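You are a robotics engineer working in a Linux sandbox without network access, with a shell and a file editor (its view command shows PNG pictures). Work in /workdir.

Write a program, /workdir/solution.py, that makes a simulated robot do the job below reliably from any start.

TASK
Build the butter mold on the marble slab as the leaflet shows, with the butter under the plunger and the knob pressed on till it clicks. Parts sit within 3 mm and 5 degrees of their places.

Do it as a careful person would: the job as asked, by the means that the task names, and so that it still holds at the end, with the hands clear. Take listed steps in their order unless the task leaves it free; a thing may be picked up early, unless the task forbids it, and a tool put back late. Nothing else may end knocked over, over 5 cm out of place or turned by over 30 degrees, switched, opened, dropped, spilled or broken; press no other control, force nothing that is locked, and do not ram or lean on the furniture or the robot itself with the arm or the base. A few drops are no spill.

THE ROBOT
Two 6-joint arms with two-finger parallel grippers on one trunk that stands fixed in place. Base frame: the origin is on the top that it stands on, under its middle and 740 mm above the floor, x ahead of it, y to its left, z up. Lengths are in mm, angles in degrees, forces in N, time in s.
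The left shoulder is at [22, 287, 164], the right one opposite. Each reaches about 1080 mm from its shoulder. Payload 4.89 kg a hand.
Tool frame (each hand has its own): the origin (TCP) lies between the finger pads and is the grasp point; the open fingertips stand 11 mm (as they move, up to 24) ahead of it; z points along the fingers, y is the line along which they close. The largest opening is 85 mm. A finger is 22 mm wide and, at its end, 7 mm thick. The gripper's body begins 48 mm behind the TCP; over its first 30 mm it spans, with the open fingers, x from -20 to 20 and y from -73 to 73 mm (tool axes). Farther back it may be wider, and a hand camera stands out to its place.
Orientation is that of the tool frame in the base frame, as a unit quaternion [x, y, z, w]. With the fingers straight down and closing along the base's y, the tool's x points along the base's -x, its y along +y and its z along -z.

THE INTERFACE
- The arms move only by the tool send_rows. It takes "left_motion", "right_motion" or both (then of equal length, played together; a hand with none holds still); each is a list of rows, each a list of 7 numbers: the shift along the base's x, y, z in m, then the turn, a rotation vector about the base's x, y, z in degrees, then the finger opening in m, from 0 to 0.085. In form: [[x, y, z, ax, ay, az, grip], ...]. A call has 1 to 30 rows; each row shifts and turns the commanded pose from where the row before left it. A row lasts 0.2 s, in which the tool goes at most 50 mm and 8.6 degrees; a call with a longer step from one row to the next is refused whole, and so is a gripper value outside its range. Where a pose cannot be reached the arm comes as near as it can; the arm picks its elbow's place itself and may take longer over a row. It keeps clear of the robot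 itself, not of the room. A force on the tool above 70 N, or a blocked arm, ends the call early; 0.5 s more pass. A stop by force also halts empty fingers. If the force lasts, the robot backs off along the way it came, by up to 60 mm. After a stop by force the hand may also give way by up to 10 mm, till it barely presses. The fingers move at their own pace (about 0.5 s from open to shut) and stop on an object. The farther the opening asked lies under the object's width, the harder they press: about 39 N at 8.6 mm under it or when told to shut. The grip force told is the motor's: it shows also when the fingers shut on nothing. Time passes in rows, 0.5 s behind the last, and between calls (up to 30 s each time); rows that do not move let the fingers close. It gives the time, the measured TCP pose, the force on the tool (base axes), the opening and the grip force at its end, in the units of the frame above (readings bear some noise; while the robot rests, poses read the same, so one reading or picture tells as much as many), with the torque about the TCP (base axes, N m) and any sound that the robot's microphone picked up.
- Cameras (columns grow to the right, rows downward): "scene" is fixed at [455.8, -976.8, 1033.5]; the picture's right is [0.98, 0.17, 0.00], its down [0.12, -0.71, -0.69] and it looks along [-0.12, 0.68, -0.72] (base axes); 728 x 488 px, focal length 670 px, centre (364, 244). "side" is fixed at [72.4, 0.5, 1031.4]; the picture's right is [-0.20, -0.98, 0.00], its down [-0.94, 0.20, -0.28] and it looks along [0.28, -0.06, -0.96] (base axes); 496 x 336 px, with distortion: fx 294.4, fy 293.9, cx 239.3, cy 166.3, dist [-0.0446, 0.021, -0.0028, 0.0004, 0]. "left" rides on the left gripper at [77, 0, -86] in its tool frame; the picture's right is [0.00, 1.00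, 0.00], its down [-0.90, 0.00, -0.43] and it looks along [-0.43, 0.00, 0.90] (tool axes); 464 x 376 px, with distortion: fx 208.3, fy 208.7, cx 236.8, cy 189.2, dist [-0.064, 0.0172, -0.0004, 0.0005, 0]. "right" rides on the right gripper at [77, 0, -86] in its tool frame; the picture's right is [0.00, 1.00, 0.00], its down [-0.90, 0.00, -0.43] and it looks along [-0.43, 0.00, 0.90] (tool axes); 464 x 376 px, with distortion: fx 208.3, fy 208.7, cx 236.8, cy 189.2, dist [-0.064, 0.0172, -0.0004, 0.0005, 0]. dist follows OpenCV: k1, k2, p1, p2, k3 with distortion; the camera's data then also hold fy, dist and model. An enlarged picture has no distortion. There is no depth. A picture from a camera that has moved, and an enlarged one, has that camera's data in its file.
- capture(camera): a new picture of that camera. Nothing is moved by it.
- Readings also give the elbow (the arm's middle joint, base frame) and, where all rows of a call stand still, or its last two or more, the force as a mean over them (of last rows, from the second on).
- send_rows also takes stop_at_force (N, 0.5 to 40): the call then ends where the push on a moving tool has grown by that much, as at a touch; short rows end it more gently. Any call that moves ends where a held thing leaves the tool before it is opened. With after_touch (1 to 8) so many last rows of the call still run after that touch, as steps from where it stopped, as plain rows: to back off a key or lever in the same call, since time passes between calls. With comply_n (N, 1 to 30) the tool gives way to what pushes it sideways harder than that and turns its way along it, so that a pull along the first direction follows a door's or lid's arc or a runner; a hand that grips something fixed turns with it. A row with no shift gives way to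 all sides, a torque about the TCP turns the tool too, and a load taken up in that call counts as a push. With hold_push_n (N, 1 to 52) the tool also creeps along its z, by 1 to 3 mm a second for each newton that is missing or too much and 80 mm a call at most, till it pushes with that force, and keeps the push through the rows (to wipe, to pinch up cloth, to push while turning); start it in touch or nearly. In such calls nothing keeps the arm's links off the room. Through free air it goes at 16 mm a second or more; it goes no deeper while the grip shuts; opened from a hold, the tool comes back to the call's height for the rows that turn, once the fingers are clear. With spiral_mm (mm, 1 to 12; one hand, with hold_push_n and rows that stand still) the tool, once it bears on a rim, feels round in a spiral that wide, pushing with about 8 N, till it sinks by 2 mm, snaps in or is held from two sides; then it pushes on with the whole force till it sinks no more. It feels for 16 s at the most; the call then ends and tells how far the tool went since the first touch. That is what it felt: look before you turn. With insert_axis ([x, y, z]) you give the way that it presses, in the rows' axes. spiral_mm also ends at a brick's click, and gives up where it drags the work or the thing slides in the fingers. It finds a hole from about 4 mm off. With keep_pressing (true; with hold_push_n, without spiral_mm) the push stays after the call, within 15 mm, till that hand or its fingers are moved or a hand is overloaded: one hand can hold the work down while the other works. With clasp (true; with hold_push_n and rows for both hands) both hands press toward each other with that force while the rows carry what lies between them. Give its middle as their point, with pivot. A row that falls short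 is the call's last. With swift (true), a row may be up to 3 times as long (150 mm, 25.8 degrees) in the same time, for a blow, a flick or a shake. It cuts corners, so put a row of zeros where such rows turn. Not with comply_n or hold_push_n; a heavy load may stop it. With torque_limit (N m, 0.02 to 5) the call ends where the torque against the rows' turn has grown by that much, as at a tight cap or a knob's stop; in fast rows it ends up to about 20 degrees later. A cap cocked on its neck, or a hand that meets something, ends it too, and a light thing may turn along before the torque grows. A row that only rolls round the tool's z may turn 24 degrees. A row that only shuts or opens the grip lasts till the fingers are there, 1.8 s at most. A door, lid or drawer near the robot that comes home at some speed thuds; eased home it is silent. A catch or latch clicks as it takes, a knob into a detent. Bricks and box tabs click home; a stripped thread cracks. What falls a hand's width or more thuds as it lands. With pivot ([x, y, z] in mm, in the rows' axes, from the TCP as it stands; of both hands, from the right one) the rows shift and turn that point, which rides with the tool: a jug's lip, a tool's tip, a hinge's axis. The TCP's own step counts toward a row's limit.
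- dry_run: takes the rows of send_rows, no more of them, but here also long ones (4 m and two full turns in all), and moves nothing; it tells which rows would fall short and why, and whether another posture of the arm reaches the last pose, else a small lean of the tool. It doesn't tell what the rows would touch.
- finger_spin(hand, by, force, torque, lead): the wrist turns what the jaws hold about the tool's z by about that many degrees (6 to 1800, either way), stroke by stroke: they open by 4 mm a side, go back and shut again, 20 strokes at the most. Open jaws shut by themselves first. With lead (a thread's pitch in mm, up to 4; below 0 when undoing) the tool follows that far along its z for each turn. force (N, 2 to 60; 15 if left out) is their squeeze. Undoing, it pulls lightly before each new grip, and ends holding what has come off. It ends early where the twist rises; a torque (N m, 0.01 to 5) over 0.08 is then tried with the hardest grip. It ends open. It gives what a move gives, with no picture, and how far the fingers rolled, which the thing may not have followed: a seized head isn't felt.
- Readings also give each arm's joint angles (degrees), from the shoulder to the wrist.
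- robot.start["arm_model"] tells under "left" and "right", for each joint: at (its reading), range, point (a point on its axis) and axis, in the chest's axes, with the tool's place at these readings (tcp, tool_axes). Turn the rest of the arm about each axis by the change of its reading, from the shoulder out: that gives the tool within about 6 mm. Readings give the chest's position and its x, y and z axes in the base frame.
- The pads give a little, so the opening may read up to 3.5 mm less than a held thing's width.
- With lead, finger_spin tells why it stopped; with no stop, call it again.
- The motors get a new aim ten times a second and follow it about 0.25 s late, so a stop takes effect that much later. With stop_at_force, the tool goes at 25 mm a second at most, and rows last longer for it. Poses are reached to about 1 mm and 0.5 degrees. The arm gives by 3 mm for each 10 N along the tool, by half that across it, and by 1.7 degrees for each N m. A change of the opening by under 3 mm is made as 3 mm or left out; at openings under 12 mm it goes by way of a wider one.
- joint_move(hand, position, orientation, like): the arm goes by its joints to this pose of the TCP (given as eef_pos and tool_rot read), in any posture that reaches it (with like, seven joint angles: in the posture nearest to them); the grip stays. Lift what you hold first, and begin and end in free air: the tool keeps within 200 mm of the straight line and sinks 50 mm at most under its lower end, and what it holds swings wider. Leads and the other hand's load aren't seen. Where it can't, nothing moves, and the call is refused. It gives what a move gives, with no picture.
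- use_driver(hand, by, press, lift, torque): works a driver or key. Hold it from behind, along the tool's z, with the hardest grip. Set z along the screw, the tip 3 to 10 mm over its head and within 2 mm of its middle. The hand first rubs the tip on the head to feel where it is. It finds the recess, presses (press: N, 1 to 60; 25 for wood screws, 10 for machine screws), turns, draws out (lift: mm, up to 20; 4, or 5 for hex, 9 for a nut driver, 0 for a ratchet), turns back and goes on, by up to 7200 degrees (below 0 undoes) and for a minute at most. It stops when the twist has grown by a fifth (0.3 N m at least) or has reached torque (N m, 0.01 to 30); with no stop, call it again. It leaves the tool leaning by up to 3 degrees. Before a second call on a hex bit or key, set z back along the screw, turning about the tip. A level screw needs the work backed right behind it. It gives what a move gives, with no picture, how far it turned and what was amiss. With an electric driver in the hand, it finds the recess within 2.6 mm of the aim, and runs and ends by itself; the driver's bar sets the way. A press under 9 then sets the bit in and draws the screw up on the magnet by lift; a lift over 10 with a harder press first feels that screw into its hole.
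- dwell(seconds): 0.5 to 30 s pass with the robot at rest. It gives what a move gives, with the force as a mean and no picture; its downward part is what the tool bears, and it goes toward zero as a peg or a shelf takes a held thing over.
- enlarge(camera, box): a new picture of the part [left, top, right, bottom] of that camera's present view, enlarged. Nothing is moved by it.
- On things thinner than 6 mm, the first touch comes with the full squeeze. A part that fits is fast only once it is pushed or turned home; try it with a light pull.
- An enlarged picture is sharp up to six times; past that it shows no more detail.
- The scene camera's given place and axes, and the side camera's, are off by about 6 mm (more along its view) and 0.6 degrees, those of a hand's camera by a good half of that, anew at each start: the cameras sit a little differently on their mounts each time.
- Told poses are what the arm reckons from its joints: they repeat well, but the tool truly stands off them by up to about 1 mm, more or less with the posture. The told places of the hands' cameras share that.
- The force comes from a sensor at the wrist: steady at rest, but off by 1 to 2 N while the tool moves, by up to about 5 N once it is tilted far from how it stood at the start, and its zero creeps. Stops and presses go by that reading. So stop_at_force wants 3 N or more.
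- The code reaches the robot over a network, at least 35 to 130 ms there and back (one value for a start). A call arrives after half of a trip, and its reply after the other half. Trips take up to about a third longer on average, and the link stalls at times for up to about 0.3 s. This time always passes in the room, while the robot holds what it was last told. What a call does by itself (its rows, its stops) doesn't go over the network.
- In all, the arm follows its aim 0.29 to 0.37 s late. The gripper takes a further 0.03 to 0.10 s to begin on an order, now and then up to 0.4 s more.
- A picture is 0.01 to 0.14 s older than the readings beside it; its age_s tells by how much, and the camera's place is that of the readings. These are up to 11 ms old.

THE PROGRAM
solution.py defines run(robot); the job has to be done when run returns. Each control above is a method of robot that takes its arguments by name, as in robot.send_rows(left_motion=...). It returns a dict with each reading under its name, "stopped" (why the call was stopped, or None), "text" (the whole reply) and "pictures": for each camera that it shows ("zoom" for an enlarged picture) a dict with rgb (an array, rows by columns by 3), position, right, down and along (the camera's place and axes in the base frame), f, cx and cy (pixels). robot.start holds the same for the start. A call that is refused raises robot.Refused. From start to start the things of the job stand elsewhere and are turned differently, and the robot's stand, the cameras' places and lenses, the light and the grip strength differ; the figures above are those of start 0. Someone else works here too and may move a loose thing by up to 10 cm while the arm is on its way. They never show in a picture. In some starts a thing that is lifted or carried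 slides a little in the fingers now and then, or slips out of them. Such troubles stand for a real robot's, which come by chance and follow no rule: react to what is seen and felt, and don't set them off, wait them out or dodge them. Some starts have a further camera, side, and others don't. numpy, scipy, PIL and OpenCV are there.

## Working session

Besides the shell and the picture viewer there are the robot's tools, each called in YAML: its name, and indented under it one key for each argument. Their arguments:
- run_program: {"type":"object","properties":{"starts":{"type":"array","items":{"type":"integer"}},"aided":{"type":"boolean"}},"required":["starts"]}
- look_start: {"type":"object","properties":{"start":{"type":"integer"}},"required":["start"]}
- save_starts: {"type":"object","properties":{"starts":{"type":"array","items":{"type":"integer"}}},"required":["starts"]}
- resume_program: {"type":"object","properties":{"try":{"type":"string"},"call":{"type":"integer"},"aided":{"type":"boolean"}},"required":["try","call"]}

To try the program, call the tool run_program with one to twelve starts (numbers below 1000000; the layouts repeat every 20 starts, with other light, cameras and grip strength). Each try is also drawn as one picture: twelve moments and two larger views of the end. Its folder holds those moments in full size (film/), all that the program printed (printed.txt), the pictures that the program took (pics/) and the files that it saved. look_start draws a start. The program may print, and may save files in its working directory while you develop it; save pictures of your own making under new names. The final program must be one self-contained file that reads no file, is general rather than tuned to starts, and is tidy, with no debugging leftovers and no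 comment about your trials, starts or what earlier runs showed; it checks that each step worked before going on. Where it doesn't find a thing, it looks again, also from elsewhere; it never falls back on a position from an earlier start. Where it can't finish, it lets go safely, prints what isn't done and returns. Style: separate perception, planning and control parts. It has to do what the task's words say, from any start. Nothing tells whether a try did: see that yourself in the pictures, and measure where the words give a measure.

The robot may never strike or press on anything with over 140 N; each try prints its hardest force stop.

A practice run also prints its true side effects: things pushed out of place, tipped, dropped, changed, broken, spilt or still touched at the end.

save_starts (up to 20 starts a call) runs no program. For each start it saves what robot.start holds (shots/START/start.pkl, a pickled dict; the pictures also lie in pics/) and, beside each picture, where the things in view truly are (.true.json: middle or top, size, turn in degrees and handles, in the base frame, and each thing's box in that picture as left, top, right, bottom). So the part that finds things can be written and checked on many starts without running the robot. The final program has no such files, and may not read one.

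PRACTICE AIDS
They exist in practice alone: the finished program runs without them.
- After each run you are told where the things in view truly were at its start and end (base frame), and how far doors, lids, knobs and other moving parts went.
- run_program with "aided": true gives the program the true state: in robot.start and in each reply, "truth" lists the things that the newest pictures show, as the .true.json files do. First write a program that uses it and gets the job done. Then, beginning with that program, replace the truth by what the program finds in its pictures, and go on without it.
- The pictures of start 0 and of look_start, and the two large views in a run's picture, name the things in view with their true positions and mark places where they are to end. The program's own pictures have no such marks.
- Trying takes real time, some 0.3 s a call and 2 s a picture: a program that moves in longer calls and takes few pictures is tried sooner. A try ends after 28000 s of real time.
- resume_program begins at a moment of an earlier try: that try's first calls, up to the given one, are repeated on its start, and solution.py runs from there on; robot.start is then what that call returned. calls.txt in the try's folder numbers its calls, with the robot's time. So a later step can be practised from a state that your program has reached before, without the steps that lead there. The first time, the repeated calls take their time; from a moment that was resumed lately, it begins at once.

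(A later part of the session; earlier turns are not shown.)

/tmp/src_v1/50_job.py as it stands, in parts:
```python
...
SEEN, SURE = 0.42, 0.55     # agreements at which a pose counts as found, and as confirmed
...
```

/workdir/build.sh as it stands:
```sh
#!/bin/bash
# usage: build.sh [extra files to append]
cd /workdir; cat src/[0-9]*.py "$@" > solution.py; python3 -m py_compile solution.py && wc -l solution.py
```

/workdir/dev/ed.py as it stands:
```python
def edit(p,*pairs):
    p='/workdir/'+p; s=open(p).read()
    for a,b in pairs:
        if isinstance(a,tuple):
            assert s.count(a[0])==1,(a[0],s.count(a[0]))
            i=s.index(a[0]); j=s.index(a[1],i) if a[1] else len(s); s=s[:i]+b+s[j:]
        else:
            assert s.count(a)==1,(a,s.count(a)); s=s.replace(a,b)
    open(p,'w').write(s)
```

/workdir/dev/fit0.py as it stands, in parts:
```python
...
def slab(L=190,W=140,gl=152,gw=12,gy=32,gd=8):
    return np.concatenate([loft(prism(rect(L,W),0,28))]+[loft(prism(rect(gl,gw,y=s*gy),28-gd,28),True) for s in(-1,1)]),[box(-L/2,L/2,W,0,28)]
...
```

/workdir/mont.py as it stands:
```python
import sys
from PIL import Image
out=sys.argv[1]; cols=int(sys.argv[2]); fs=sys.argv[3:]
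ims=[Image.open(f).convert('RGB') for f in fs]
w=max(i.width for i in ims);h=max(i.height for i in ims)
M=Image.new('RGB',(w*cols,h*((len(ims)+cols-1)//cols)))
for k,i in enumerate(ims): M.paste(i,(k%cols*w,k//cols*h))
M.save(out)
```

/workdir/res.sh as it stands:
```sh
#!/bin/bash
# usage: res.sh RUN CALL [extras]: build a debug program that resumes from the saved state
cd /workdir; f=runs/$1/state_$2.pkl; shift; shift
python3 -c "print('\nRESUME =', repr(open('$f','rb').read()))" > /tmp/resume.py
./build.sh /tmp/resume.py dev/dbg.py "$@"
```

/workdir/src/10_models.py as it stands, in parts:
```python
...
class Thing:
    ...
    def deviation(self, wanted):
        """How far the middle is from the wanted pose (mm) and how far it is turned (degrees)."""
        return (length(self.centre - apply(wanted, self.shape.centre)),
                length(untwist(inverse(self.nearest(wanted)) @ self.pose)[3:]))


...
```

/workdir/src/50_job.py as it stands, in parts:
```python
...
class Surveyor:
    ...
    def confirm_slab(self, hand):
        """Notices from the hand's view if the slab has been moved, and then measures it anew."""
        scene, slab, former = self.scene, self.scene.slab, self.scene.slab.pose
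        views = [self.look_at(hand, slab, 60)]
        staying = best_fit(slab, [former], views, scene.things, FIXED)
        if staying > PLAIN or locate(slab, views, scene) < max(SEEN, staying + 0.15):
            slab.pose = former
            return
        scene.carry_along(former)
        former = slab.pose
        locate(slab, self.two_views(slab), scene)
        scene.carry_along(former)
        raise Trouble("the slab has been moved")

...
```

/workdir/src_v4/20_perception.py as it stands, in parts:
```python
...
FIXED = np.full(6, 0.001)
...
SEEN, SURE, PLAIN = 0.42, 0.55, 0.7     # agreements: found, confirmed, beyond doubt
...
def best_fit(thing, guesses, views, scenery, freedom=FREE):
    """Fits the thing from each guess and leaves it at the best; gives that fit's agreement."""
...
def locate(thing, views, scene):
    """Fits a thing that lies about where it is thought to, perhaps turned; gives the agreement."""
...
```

```bash
cd /workdir && ls runs/039_start70/state* runs/039_start78/state*; ./res.sh 039_start77 361
```

```text
runs/039_start70/state_104.pkl
runs/039_start70/state_133.pkl
runs/039_start70/state_164.pkl
runs/039_start70/state_195.pkl
runs/039_start70/state_245.pkl
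runs/039_start70/state_272.pkl
runs/039_start70/state_306.pkl
runs/039_start70/state_75.pkl
runs/039_start78/state_123.pkl
runs/039_start78/state_210.pkl
runs/039_start78/state_55.pkl
runs/039_start78/state_83.pkl
2389 solution.py
```

resume_program:
  try: "039_start77"
  call: 361

```text
start 77: the program ran to its end; ended at 906 s after 57 calls; force stops 0; side effects: none; picture: runs/041_start77/film.png
truly, at the start (base frame, mm): marble slab middle [264.0, 74.0, 14.0], turned -103.0 degrees; long mold board middle [383.0, 309.0, 38.0], turned -97.0 degrees; short mold board middle [329.0, 316.0, 42.0], turned -97.0 degrees; long mold board middle [276.0, 322.0, 38.0], turned -97.0 degrees; short mold board middle [222.0, 328.0, 42.0], turned -97.0 degrees; cold butter block middle [379.0, -183.0, 23.0], turned -12.0 degrees; butter plunger middle [336.0, -283.0, 42.0], turned 157.0 degrees; mold yoke middle [192.0, -278.0, 12.0], turned -82.0 degrees; plunger knob middle [248.0, -51.0, 18.0], turned 138.0 degrees; butter mold leaflet middle [556.0, 108.0, 133.0], turned -89.0 degrees; ball of twine middle [576.0, 610.0, 35.0], turned -160.0 degrees; green rack board middle [302.0, 319.0, 10.0], turned -97.0 degrees; green parts board middle [306.0, -215.0, 9.0], turned -84.0 degrees
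truly, at the end (base frame, mm): marble slab middle [264.0, 74.0, 14.0], turned -103.0 degrees; long mold board middle [233.0, 81.0, 50.0], turned 77.0 degrees; short mold board middle [276.0, 123.0, 62.0], turned 167.0 degrees; long mold board middle [296.0, 67.0, 50.0], turned 77.0 degrees; short mold board middle [253.0, 25.0, 62.0], turned -13.0 degrees; cold butter block middle [263.0, 74.0, 43.0], turned 77.0 degrees; butter plunger middle [265.0, 74.0, 92.0], turned -103.0 degrees; mold yoke middle [265.0, 74.0, 86.0], turned 77.0 degrees; plunger knob middle [265.0, 74.0, 133.0], turned -42.0 degrees; green rack board middle [306.0, 318.0, 10.0], turned -97.0 degrees; green parts board middle [306.0, -215.0, 9.0], turned -84.0 degrees; butter mold leaflet middle [556.0, 108.0, 133.0], turned -89.0 degrees
[418   906] The butter mold is built.
[418   906] END built 8
```

```bash
cd /workdir && ls runs | tail -4 && cut -c1-200 runs/041_start77/log.txt && ./res.sh 039_start70 306
```

```text
039_start77
039_start78
039_start79
041_start77
[367   783] plan_view right True 4.0s
[371   796]   fit knob 0.90 [248.4 -51.1  18. ] [  4.5   0.1 180. ] # 1 0.7s locate
[371   796] plan_pick ('right', 'knob', array([248., -51.,  25.]), 'lean', 0, 'open', 58, '', 'handovers', 1, 'seat lean', 0) 1.6s
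[372   800]   fingers right 58 gap 58.0 N 0.0
[374   804]   fit knob 0.93 [248.1 -51.   18.2] [  4.4  -0.  179.5] # 2 0.1s confirm_unmoved
[375   809]   feel right free left [-0.45 -0.61  1.09] F [ 0.3 -0.4 -0.2] 
[376   810]   fingers right 28 gap 37.6 N 34.9
[379   820]   fingers left 58 gap 58.5 N 0.0
[382   824]   measure knob 0.84 off [ 0.77  0.25 -1.3  -1.29 -1.68  0.  ] # 3 0.6s 
[383   828]   feel left free left [-0.09 -0.19 -1.52] F [ 0.9  0.3 -1.8] 
[384   830]   fingers left 28 gap 38.1 N 42.9
[385   831]   fingers right 58 gap 58.0 N 0.0
[388   840] HANDOVER done
[389   845] plan_view right True 4.1s
[391   854]   fit slab 0.64 [265.5  74.   14. ] [76.9 -0.  -0. ] # 4 0.6s confirm_slab
[391   854]   fit slab 0.65 [264.4  73.4  14. ] [77.2 -0.  -0. ] # 5 1.5s locate
[393   854]   measure knob 0.88 off [-0.41 -0.09 53.67  0.62  1.34  0.  ] # 6 1.1s 
[394   860]   feel left free left [-0.54  0.19 -0.16] F [ 0.  -1.2  0.4] 
[396   860]   measure knob 0.87 off [-0.37 -0.78 14.17 -0.2   0.82 -0.  ] # 7 1.2s 
[397   862]   feel left free left [-0.56  0.18 -0.27] F [ 0.3 -0.6  0.5] 
[398   864]   feel left stop left [-0.65  0.14 -9.77] F [ 0.  -0.9  0.9] 
[399   866]   ease left [266.5  72.7 152.6] F [ 0.9 -0.8  5.3] 
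[400   867]   feel left free left [-0.4  -0.4  -1.57] F [-0.1 -0.6  7.4] 
[401   869]   fingers left 58 gap 58.0 N 0.2
[404   872]   measure knob 0.94 off [-0.64 -0.59  1.61  0.29 -0.62  0.  ] # 8 1.2s 
[404   872] STATE 8 built
[409   886]   measure knob 0.91 off [-1.   -0.8   1.83 -0.04 -0.04 -0.  ] # 9 1.2s 
[411   891]   fingers left 0 gap 0.0 N 34.8
[413   896]   feel left free left [-0.21 -0.4   0.52] F [ 0.2 -1.5  0.1] 
[414   898]   feel left stop left [-0.21 -0.1  -5.48] F [ 0.1 -0.7  1.1] 
[415   898]       >> send_rows None ['heard: snap']
[415   900]   push left 18 {} [267.7  72.7 185.6] F [-0.4 -0.9 -0.4] 
[418   906] The butter mold is built.
[418   906] END built 8
2389 solution.py
```

resume_program:
  try: "039_start70"
  call: 306

```text
start 70: the program ran to its end; ended at 806 s after 46 calls; force stops 0; side effects: none; picture: runs/042_start70/film.png
truly, at the start (base frame, mm): marble slab middle [246.0, 17.0, 14.0], turned -97.0 degrees; long mold board middle [322.0, 264.0, 38.0], turned -84.0 degrees; short mold board middle [269.0, 258.0, 42.0], turned -84.0 degrees; long mold board middle [215.0, 252.0, 38.0], turned -84.0 degrees; short mold board middle [161.0, 246.0, 42.0], turned -84.0 degrees; cold butter block middle [282.0, -189.0, 23.0], turned -128.0 degrees; butter plunger middle [359.0, -357.0, 42.0], turned 172.0 degrees; mold yoke middle [96.0, -281.0, 15.0], turned 180.0 degrees; plunger knob middle [143.0, -128.0, 18.0], turned 124.0 degrees; butter mold leaflet middle [505.0, 9.0, 133.0], turned -91.0 degrees; green rack board middle [242.0, 255.0, 10.0], turned -84.0 degrees; ball of twine middle [526.0, 560.0, 35.0], turned -160.0 degrees
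truly, at the end (base frame, mm): marble slab middle [246.0, 17.0, 14.0], turned -97.0 degrees; long mold board middle [214.0, 21.0, 50.0], turned -97.0 degrees; short mold board middle [252.0, 66.0, 62.0], turned -7.0 degrees; long mold board middle [278.0, 13.0, 50.0], turned -97.0 degrees; short mold board middle [240.0, -33.0, 62.0], turned -7.0 degrees; cold butter block middle [245.0, 17.0, 43.0], turned -95.0 degrees; butter plunger middle [247.0, 16.0, 92.0], turned -97.0 degrees; mold yoke middle [246.0, 16.0, 86.0], turned -97.0 degrees; plunger knob middle [247.0, 16.0, 133.0], turned 134.0 degrees; green parts board middle [261.0, -264.0, 9.0], turned -94.0 degrees; green rack board middle [241.0, 255.0, 10.0], turned -84.0 degrees; butter mold leaflet middle [505.0, 9.0, 133.0], turned -91.0 degrees
[352   806] The butter mold is built.
[352   806] END built 8
```

```bash
cd /workdir && head -12 runs/042_start70/log.txt | cut -c1-200; ./res.sh 039_start78 210
```

```text
[315   720]   fit knob 0.96 [ 142.5 -129.    17.9] [-1.7  3.3 -0.7] # 1 0.6s locate
[315   720] plan_pick ('left', 'knob', array([ 144., -129.,   37.]), 'lean', 3, 'open', 58, '', 'handovers', 0, 'seat lean', 0) 0.9s
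[317   726]   fingers left 58 gap 58.4 N 0.1
[319   731]   fit knob 0.93 [ 141.4 -128.3   18. ] [ 1.1  4.3 -3.5] # 2 0.1s confirm_unmoved
[320   736]   feel left free left [-0.24  0.03  0.41] F [-0.2 -0.3  0.1] 
[321   738]   fingers left 28 gap 37.6 N 42.0
[323   745] plan_view right True 4.3s
[325   754]   fit slab 0.67 [244.5  16.5  14. ] [82.8  0.  -0. ] # 3 0.5s confirm_slab
[325   754]   fit slab 0.62 [245.4  15.8  14. ] [83.  0. -0.] # 4 1.4s locate
[327   754]   measure knob 0.84 off [ 0.21  0.38 54.07  1.29 -2.96  0.  ] # 5 1.1s 
[329   762]   feel left free left [-0.46  0.53 -0.1 ] F [-0.4 -0.5  0.5] 
[331   762]   measure knob 0.86 off [ 0.55 -0.86 13.76 -0.69 -0.07  0.  ] # 6 1.0s 
2389 solution.py
```

resume_program:
  try: "039_start78"
  call: 210

```text
start 78: the program ran to its end; ended at 1148 s after 300 calls; force stops 0; side effects: none; picture: runs/043_start78/film.png
truly, at the start (base frame, mm): marble slab middle [339.0, 102.0, 14.0], turned -89.0 degrees; long mold board middle [440.0, 370.0, 38.0], turned -97.0 degrees; short mold board middle [386.0, 377.0, 42.0], turned -97.0 degrees; long mold board middle [333.0, 383.0, 38.0], turned -97.0 degrees; short mold board middle [279.0, 389.0, 42.0], turned -97.0 degrees; cold butter block middle [386.0, -93.0, 23.0], turned 35.0 degrees; butter plunger middle [443.0, -248.0, 42.0], turned 118.0 degrees; mold yoke middle [254.0, -261.0, 14.0], turned -64.0 degrees; plunger knob middle [260.0, -53.0, 26.0], turned -51.0 degrees; butter mold leaflet middle [602.0, 78.0, 133.0], turned -89.0 degrees; green rack board middle [359.0, 380.0, 10.0], turned -97.0 degrees; ball of twine middle [626.0, 660.0, 35.0], turned -160.0 degrees; green parts board middle [341.0, -156.0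, 9.0], turned -94.0 degrees
truly, at the end (base frame, mm): marble slab middle [339.0, 102.0, 14.0], turned -89.0 degrees; long mold board middle [307.0, 102.0, 50.0], turned 91.0 degrees; short mold board middle [340.0, 53.0, 62.0], turned 0.0 degrees; long mold board middle [371.0, 103.0, 50.0], turned 91.0 degrees; short mold board middle [339.0, 152.0, 62.0], turned 0.0 degrees; cold butter block middle [338.0, 102.0, 43.0], turned 89.0 degrees; butter plunger middle [340.0, 102.0, 92.0], turned 91.0 degrees; mold yoke middle [340.0, 102.0, 86.0], turned 91.0 degrees; plunger knob middle [340.0, 102.0, 133.0], turned -52.0 degrees; green rack board middle [356.0, 380.0, 10.0], turned -96.0 degrees; green parts board middle [341.0, -156.0, 9.0], turned -94.0 degrees
[228   509] Trying again: the short board had to be slid into the clear.
[232   514] gone ['short board'] # 2
[281   613] Trying again: the short board had to be slid into the clear.
[285   618] gone ['short board'] # 16
[300   655] Trying again: the short board had to be slid into the clear.
[510  1148] The butter mold is built.
[510  1148] END built 8
```

```bash
cd /workdir && awk -F'[][ ]+' '$2>=210 && $2<=372' runs/043_start78/log.txt | cut -c1-210; python3 mont.py /tmp/a.png 4 runs/043_start78/o00[1-9]* runs/043_start78/o01[0-9]*
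```

```text
[219   477]   fit short board 0.91 [396.3 226.   18. ] [ 4.8 -0.3 65. ] # 1 1.0s locate
[219   477] plan_pick None 0.1s
[221   490]   fingers left 20 gap 20.5 N 0.0
[223   496]   feel left free left [-0.06 -0.42  0.61] F [0.7 0.6 1.6] 
[224   498]   feel left stop left [-0.36 -0.62 -6.99] F [0.6 0.8 1.2] 
[226   506]   feel left free left [-0.78 -0.75  0.2 ] F [0.7 0.8 1.1] 
[228   509] DRAG short board [287.17 231.93  17.98] 79 [-109.88    5.15    0.  ]
[228   509] Trying again: the short board had to be slid into the clear.
[232   514] gone ['short board'] # 2
[234   514]   fit short board 0.58 [380.8 241.5  11.3] [-176.6   -0.7  110. ] # 3 0.9s spot
[236   514]   fit short board 0.38 [328.8 108.7 113.9] [  9.    8.7 -16.1] # 4 0.9s spot
[239   519]   fit short board 0.44 [384.5 231.2  11. ] [16.6  2.9 90.5] # 5 1.0s spot
[242   523]   fit short board 0.46 [364.  200.7  11. ] [-95.6   0.6  98.7] # 6 2.4s spot
[245   528]   fit short board 0.37 [381.4 243.6  11.1] [-175.8    4.    95.3] # 7 0.9s spot
[248   532]   fit short board 0.52 [377.9 220.1  33. ] [ 8.7  6.9 75.5] # 8 2.5s spot
[251   537]   fit short board 0.54 [369.9 235.   44.6] [ 21.2 -43.9  77.3] # 9 1.0s spot
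[254   542]   fit short board 0.45 [392.5 172.   61.8] [79.3 33.1 30.9] # 10 2.6s spot
[257   549]   fit short board 0.56 [378.5 241.   17. ] [   3.6    1.5 -116.3] # 11 1.0s spot
[260   553]   fit short board 0.41 [334.  186.1  53.6] [-126.2  -36.5  154.8] # 12 2.6s spot
[263   560]   fit short board 0.54 [379.4 225.5  39. ] [-176.3   -6.   -59.9] # 13 1.0s spot
[266   564]   fit short board 0.36 [378.  230.2  26.1] [   6.4    3.4 -115.7] # 14 2.6s spot
[272   580]   fit short board 0.92 [381.4 226.8  17.7] [ 3.5 -0.2 65.3] # 15 1.0s locate
[272   580] plan_pick None 0.1s
[274   593]   fingers left 20 gap 19.7 N 0.0
[276   601]   feel left free left [-0.02 -0.45  0.7 ] F [0.7 1.  1.9] 
[277   602]   feel left stop left [-0.42 -0.05 -7.  ] F [0.5 1.  2. ] 
[279   609]   feel left free left [ 0.02 -1.07  0.6 ] F [0.9 0.7 1.5] 
[281   613] DRAG short board [291.61 234.09  17.67] 91 [-89.78   6.23   0.  ]
[281   613] Trying again: the short board had to be slid into the clear.
[285   618] gone ['short board'] # 16
[287   618]   fit short board 0.73 [367.8 233.7   9.9] [ 2.8  1.6 92.8] # 17 1.1s spot
[291   626]   fit short board 0.88 [369.5 232.9   4.1] [ 2.9 -0.4 90.2] # 18 0.9s locate
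[291   626] plan_pick None 0.9s
[293   634]   fingers left 20 gap 20.0 N 0.1
[295   642]   feel left free left [-0.35 -0.09  0.95] F [ 0.1 -0.1  0.4] 
[296   644]   feel left stop left [-0.35  0.01 -7.35] F [0.  0.  0.9] 
[298   652]   feel left free left [-0.96 -0.56 -1.3 ] F [ 2.  -0.1  3.3] 
[300   655] DRAG short board [260.55 227.91   4.08] 36 [-109.86   -5.56    0.  ]
[300   655] Trying again: the short board had to be slid into the clear.
[308   668]   fit short board 0.91 [273.3 230.6   4.4] [ 4.5 -0.2 90.4] # 19 1.0s locate
[308   668] plan_pick ('left', 'short board', array([230., 235.,  22.]), 'lean', 0, 'open', 72, '', 'handovers', 1, 'seat lean', 0) 6.5s
[309   677]   fingers left 72 gap 72.1 N 0.1
[311   683]   fit short board 0.90 [272.9 230.5   4.7] [ 4.4 -0.4 91.4] # 20 0.1s confirm_unmoved
[312   683]       >> send_rows None ["left hand out of reach, approached as far as the arm can: row 21 (row 21: the arm would meet the robot's body; short by 3.0 mm and 0.0 degrees)"]
[312   688]   feel left free left [ 0.57  1.09 -2.74] F [-0.2 -0.5  0.2] 
[313   690]   fingers left 42 gap 52.1 N 33.1
[316   701]   fingers right 30 gap 30.0 N 0.0
[319   708]   measure short board 0.86 off [-1.96 -1.18  0.83 -0.19  0.99  0.01] # 21 0.6s 
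[320   712]   feel right free left [-1.26  0.07 -0.22] F [ 0.9  0.9 -1.4] 
[321   714]   fingers right 0 gap 10.0 N 36.7
[322   715]   fingers left 72 gap 72.1 N 0.0
[326   729] HANDOVER done
[330   744]   fit slab 0.80 [338.6 102.2  14. ] [90.7  0.  -0. ] # 22 0.4s confirm_slab
[332   744]   measure short board 0.84 off [-6.03 -0.38 92.62  0.43  0.3   0.03] # 23 0.9s 
[334   750]   feel right free left [-0.55 -0.83  0.71] F [0.8 0.6 0. ] 
[336   750]   measure short board 0.83 off [-0.78 -0.85 54.97  0.    0.1  -0.  ] # 24 0.9s 
[337   752]   feel right free left [-0.59 -0.94  0.14] F [0.9 0.5 0. ] 
[338   757]   feel right stop left [ -0.27   0.35 -25.26] F [0.5 0.1 0. ] 
[339   760]   ease right [334.7  53.1  79.4] F [ 0.3  0.2 -0.2] 
[340   761]   feel right stop left [ 0.    0.   -2.66] F [0.9 0.8 0.8] 
[341   762]   fingers right 30 gap 30.0 N 0.1
[344   764]   measure short board 0.77 off [-0.55 -0.05  0.36  0.38  0.03  0.15] # 25 1.6s 
[344   764] STATE 4 built
[353   789]   fit butter 0.98 [385.9 -92.7  23.6] [35.2 -0.1  0.1] # 26 0.6s locate
[353   789] plan_pick ('right', 'butter', array([386., -93.,  47.]), 'lean', 0, 'open', 68, '', 'handovers', 0, 'seat lean', 0) 0.2s
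[354   792]   fingers right 68 gap 68.3 N 0.2
[357   800]   fit butter 0.96 [385.6 -92.6  23.8] [35.2 -0.1 -0.2] # 27 0.1s confirm_unmoved
[358   804]   feel right free left [-0.51  0.83  0.97] F [-0.1  0.7  0.6] 
[359   806]   fingers right 42.5 gap 45.1 N 8.6
[363   820]   fit slab 0.85 [338.6 102.2  14. ] [90.7  0.  -0. ] # 28 0.2s confirm_slab
[365   820]   measure butter 0.85 off [ -0.37  -1.78 108.44   0.63  -0.05  -0.28] # 29 0.8s 
[366   824]   feel right free left [-1.47  0.01 -0.05] F [ 0.4  0.4 -1.3] 
[368   824]   measure butter 0.88 off [-0.16 -0.61 55.64  1.4  -0.19  0.35] # 30 0.9s 
[369   826]   feel right free left [-1.45  0.28 -0.16] F [ 0.4  0.8 -1.4] 
[370   829]   feel right free left [-0.66  0.33  0.55] F [ 0.5  0.8 -1.2] 
[371   830]   fingers right 68 gap 68.9 N 0.1
```

View /tmp/a.png

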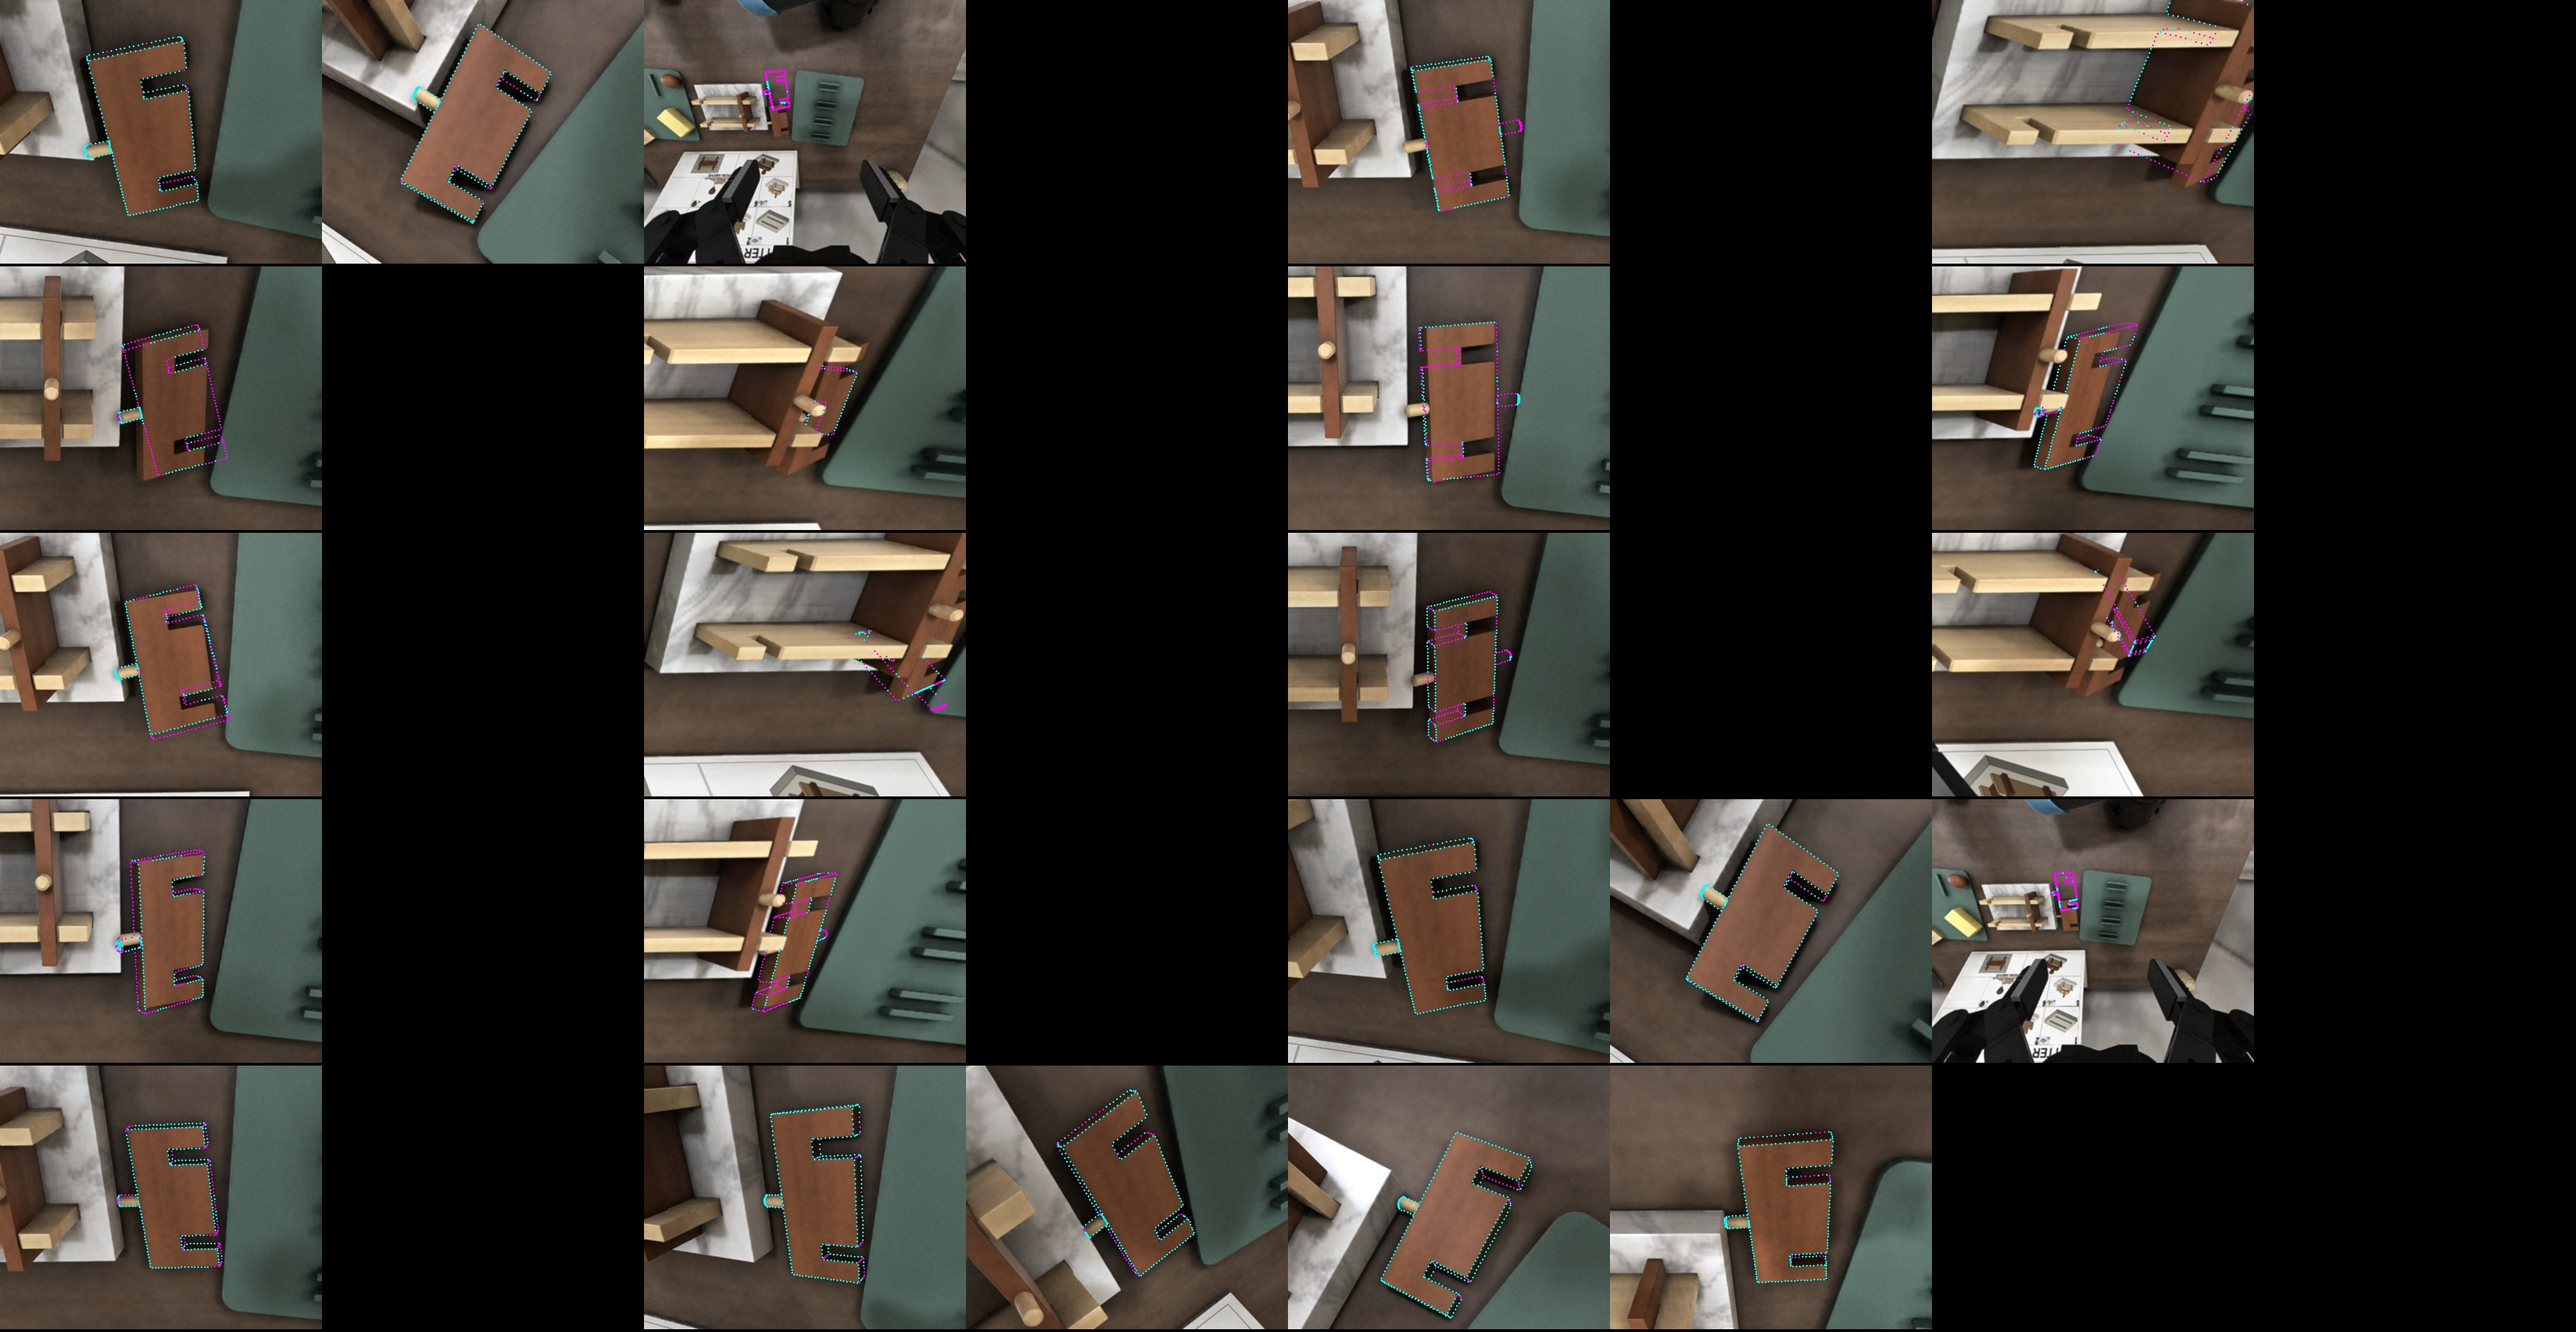

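```bash
cd /workdir && grep -n -B8 -A8 "slab has been" runs/039_start76/log.txt | cut -c1-200; grep -h "fit slab" runs/039_*/log.txt | awk '{print $0}' | grep -E "confirm_slab" | sed -E 's/.*fit slab ([0-9.]+).*/\1/' | sort -n | tr '\n' ' '
```

```text
78-[172   358]   fit short board 0.80 [207.3 329.9  41.3] [102.5   0.5   0.1] # 44 0.1s confirm_unmoved
79-[173   362]   feel left free left [ 0.16 -0.28  0.33] F [-0.7  0.1  1.2] 
80-[174   363]   fingers left 0 gap 9.9 N 44.7
81-[178   377]   fit slab 0.58 [258.4  39.6  14. ] [83.3 -0.  -0. ] # 45 0.6s confirm_slab
82-[178   377]   fit slab 0.75 [258.7  37.5  14. ] [83.2 -0.  -0. ] # 46 1.8s locate
83-[179   382] plan_view right True 9.2s
84-[182   400] plan_view right False 0.6s
85-[182   400]   fit slab 0.66 [258.3  41.8  14. ] [83.1 -0.  -0. ] # 47 1.9s locate
86:[182   400] Trying again: the slab has been moved.
87-[189   438]   fit slab 0.61 [258.3  41.8  14. ] [83.1 -0.  -0. ] # 48 0.7s confirm_slab
88-[189   438]   fit slab 0.59 [258.5  37.8  14. ] [83.3 -0.   0. ] # 49 1.6s locate
89-[191   438]   measure short board 0.83 off [-0.36 -1.89 97.34 -0.38 -0.56  0.59] # 50 1.0s 
90-[192   444]   feel left free left [0.16 0.25 0.26] F [-0.6 -0.6  0.3] 
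91-[194   444]   measure short board 0.85 off [ 0.27 -0.14 55.37 -0.17 -0.02 -0.05] # 51 1.0s 
92-[195   447]   feel left free left [0.   0.68 0.53] F [-0.8  0.1  0.4] 
93-[196   452]   feel left stop left [ -0.1    0.55 -24.77] F [-0.8  0.6 -0.3] 
94-[197   454]   ease left [261.1 -11.9  82.3] F [-0.6 -0.4  0.1] 
0.43 0.49 0.51 0.52 0.52 0.53 0.56 0.57 0.58 0.58 0.58 0.59 0.60 0.61 0.61 0.63 0.63 0.63 0.64 0.65 0.66 0.66 0.66 0.66 0.68 0.69 0.69 0.70 0.70 0.70 0.70 0.70 0.70 0.70 0.71 0.71 0.74 0.74 0.74 0.75 0.76 0.76 0.77 0.77 0.78 0.78 0.78 0.79 0.79 0.80 0.80 0.80 0.80 0.80 0.81 0.81 0.81 0.81 0.81 0.82 0.82 0.82 0.83 0.83 0.84 0.85 0.85 0.85 0.85 0.86 0.86 0.87 0.88 0.88 0.92 0.93 
```

```bash
cd /workdir && export OMP_NUM_THREADS=1 && PYTHONPATH=dev python3 - <<'E'
from ed import edit
edit('src/50_job.py',
('''        staying = best_fit(slab, [former], views, scene.things, FIXED)
        if staying > PLAIN or locate(slab, views, scene) < max(SEEN, staying + 0.15):
            slab.pose = former
            return
''','''        staying = best_fit(slab, [former], views, scene.things, FIXED)
        moving = locate(slab, views, scene) if staying < PLAIN else 0
        distance, degrees = slab.deviation(former)
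        if moving < max(SEEN, staying + 0.15) or (distance < 5 and degrees < 2):
            slab.pose = former
            return
'''))
E
./build.sh dev/dbg.py
```

```text
2389 solution.py
```

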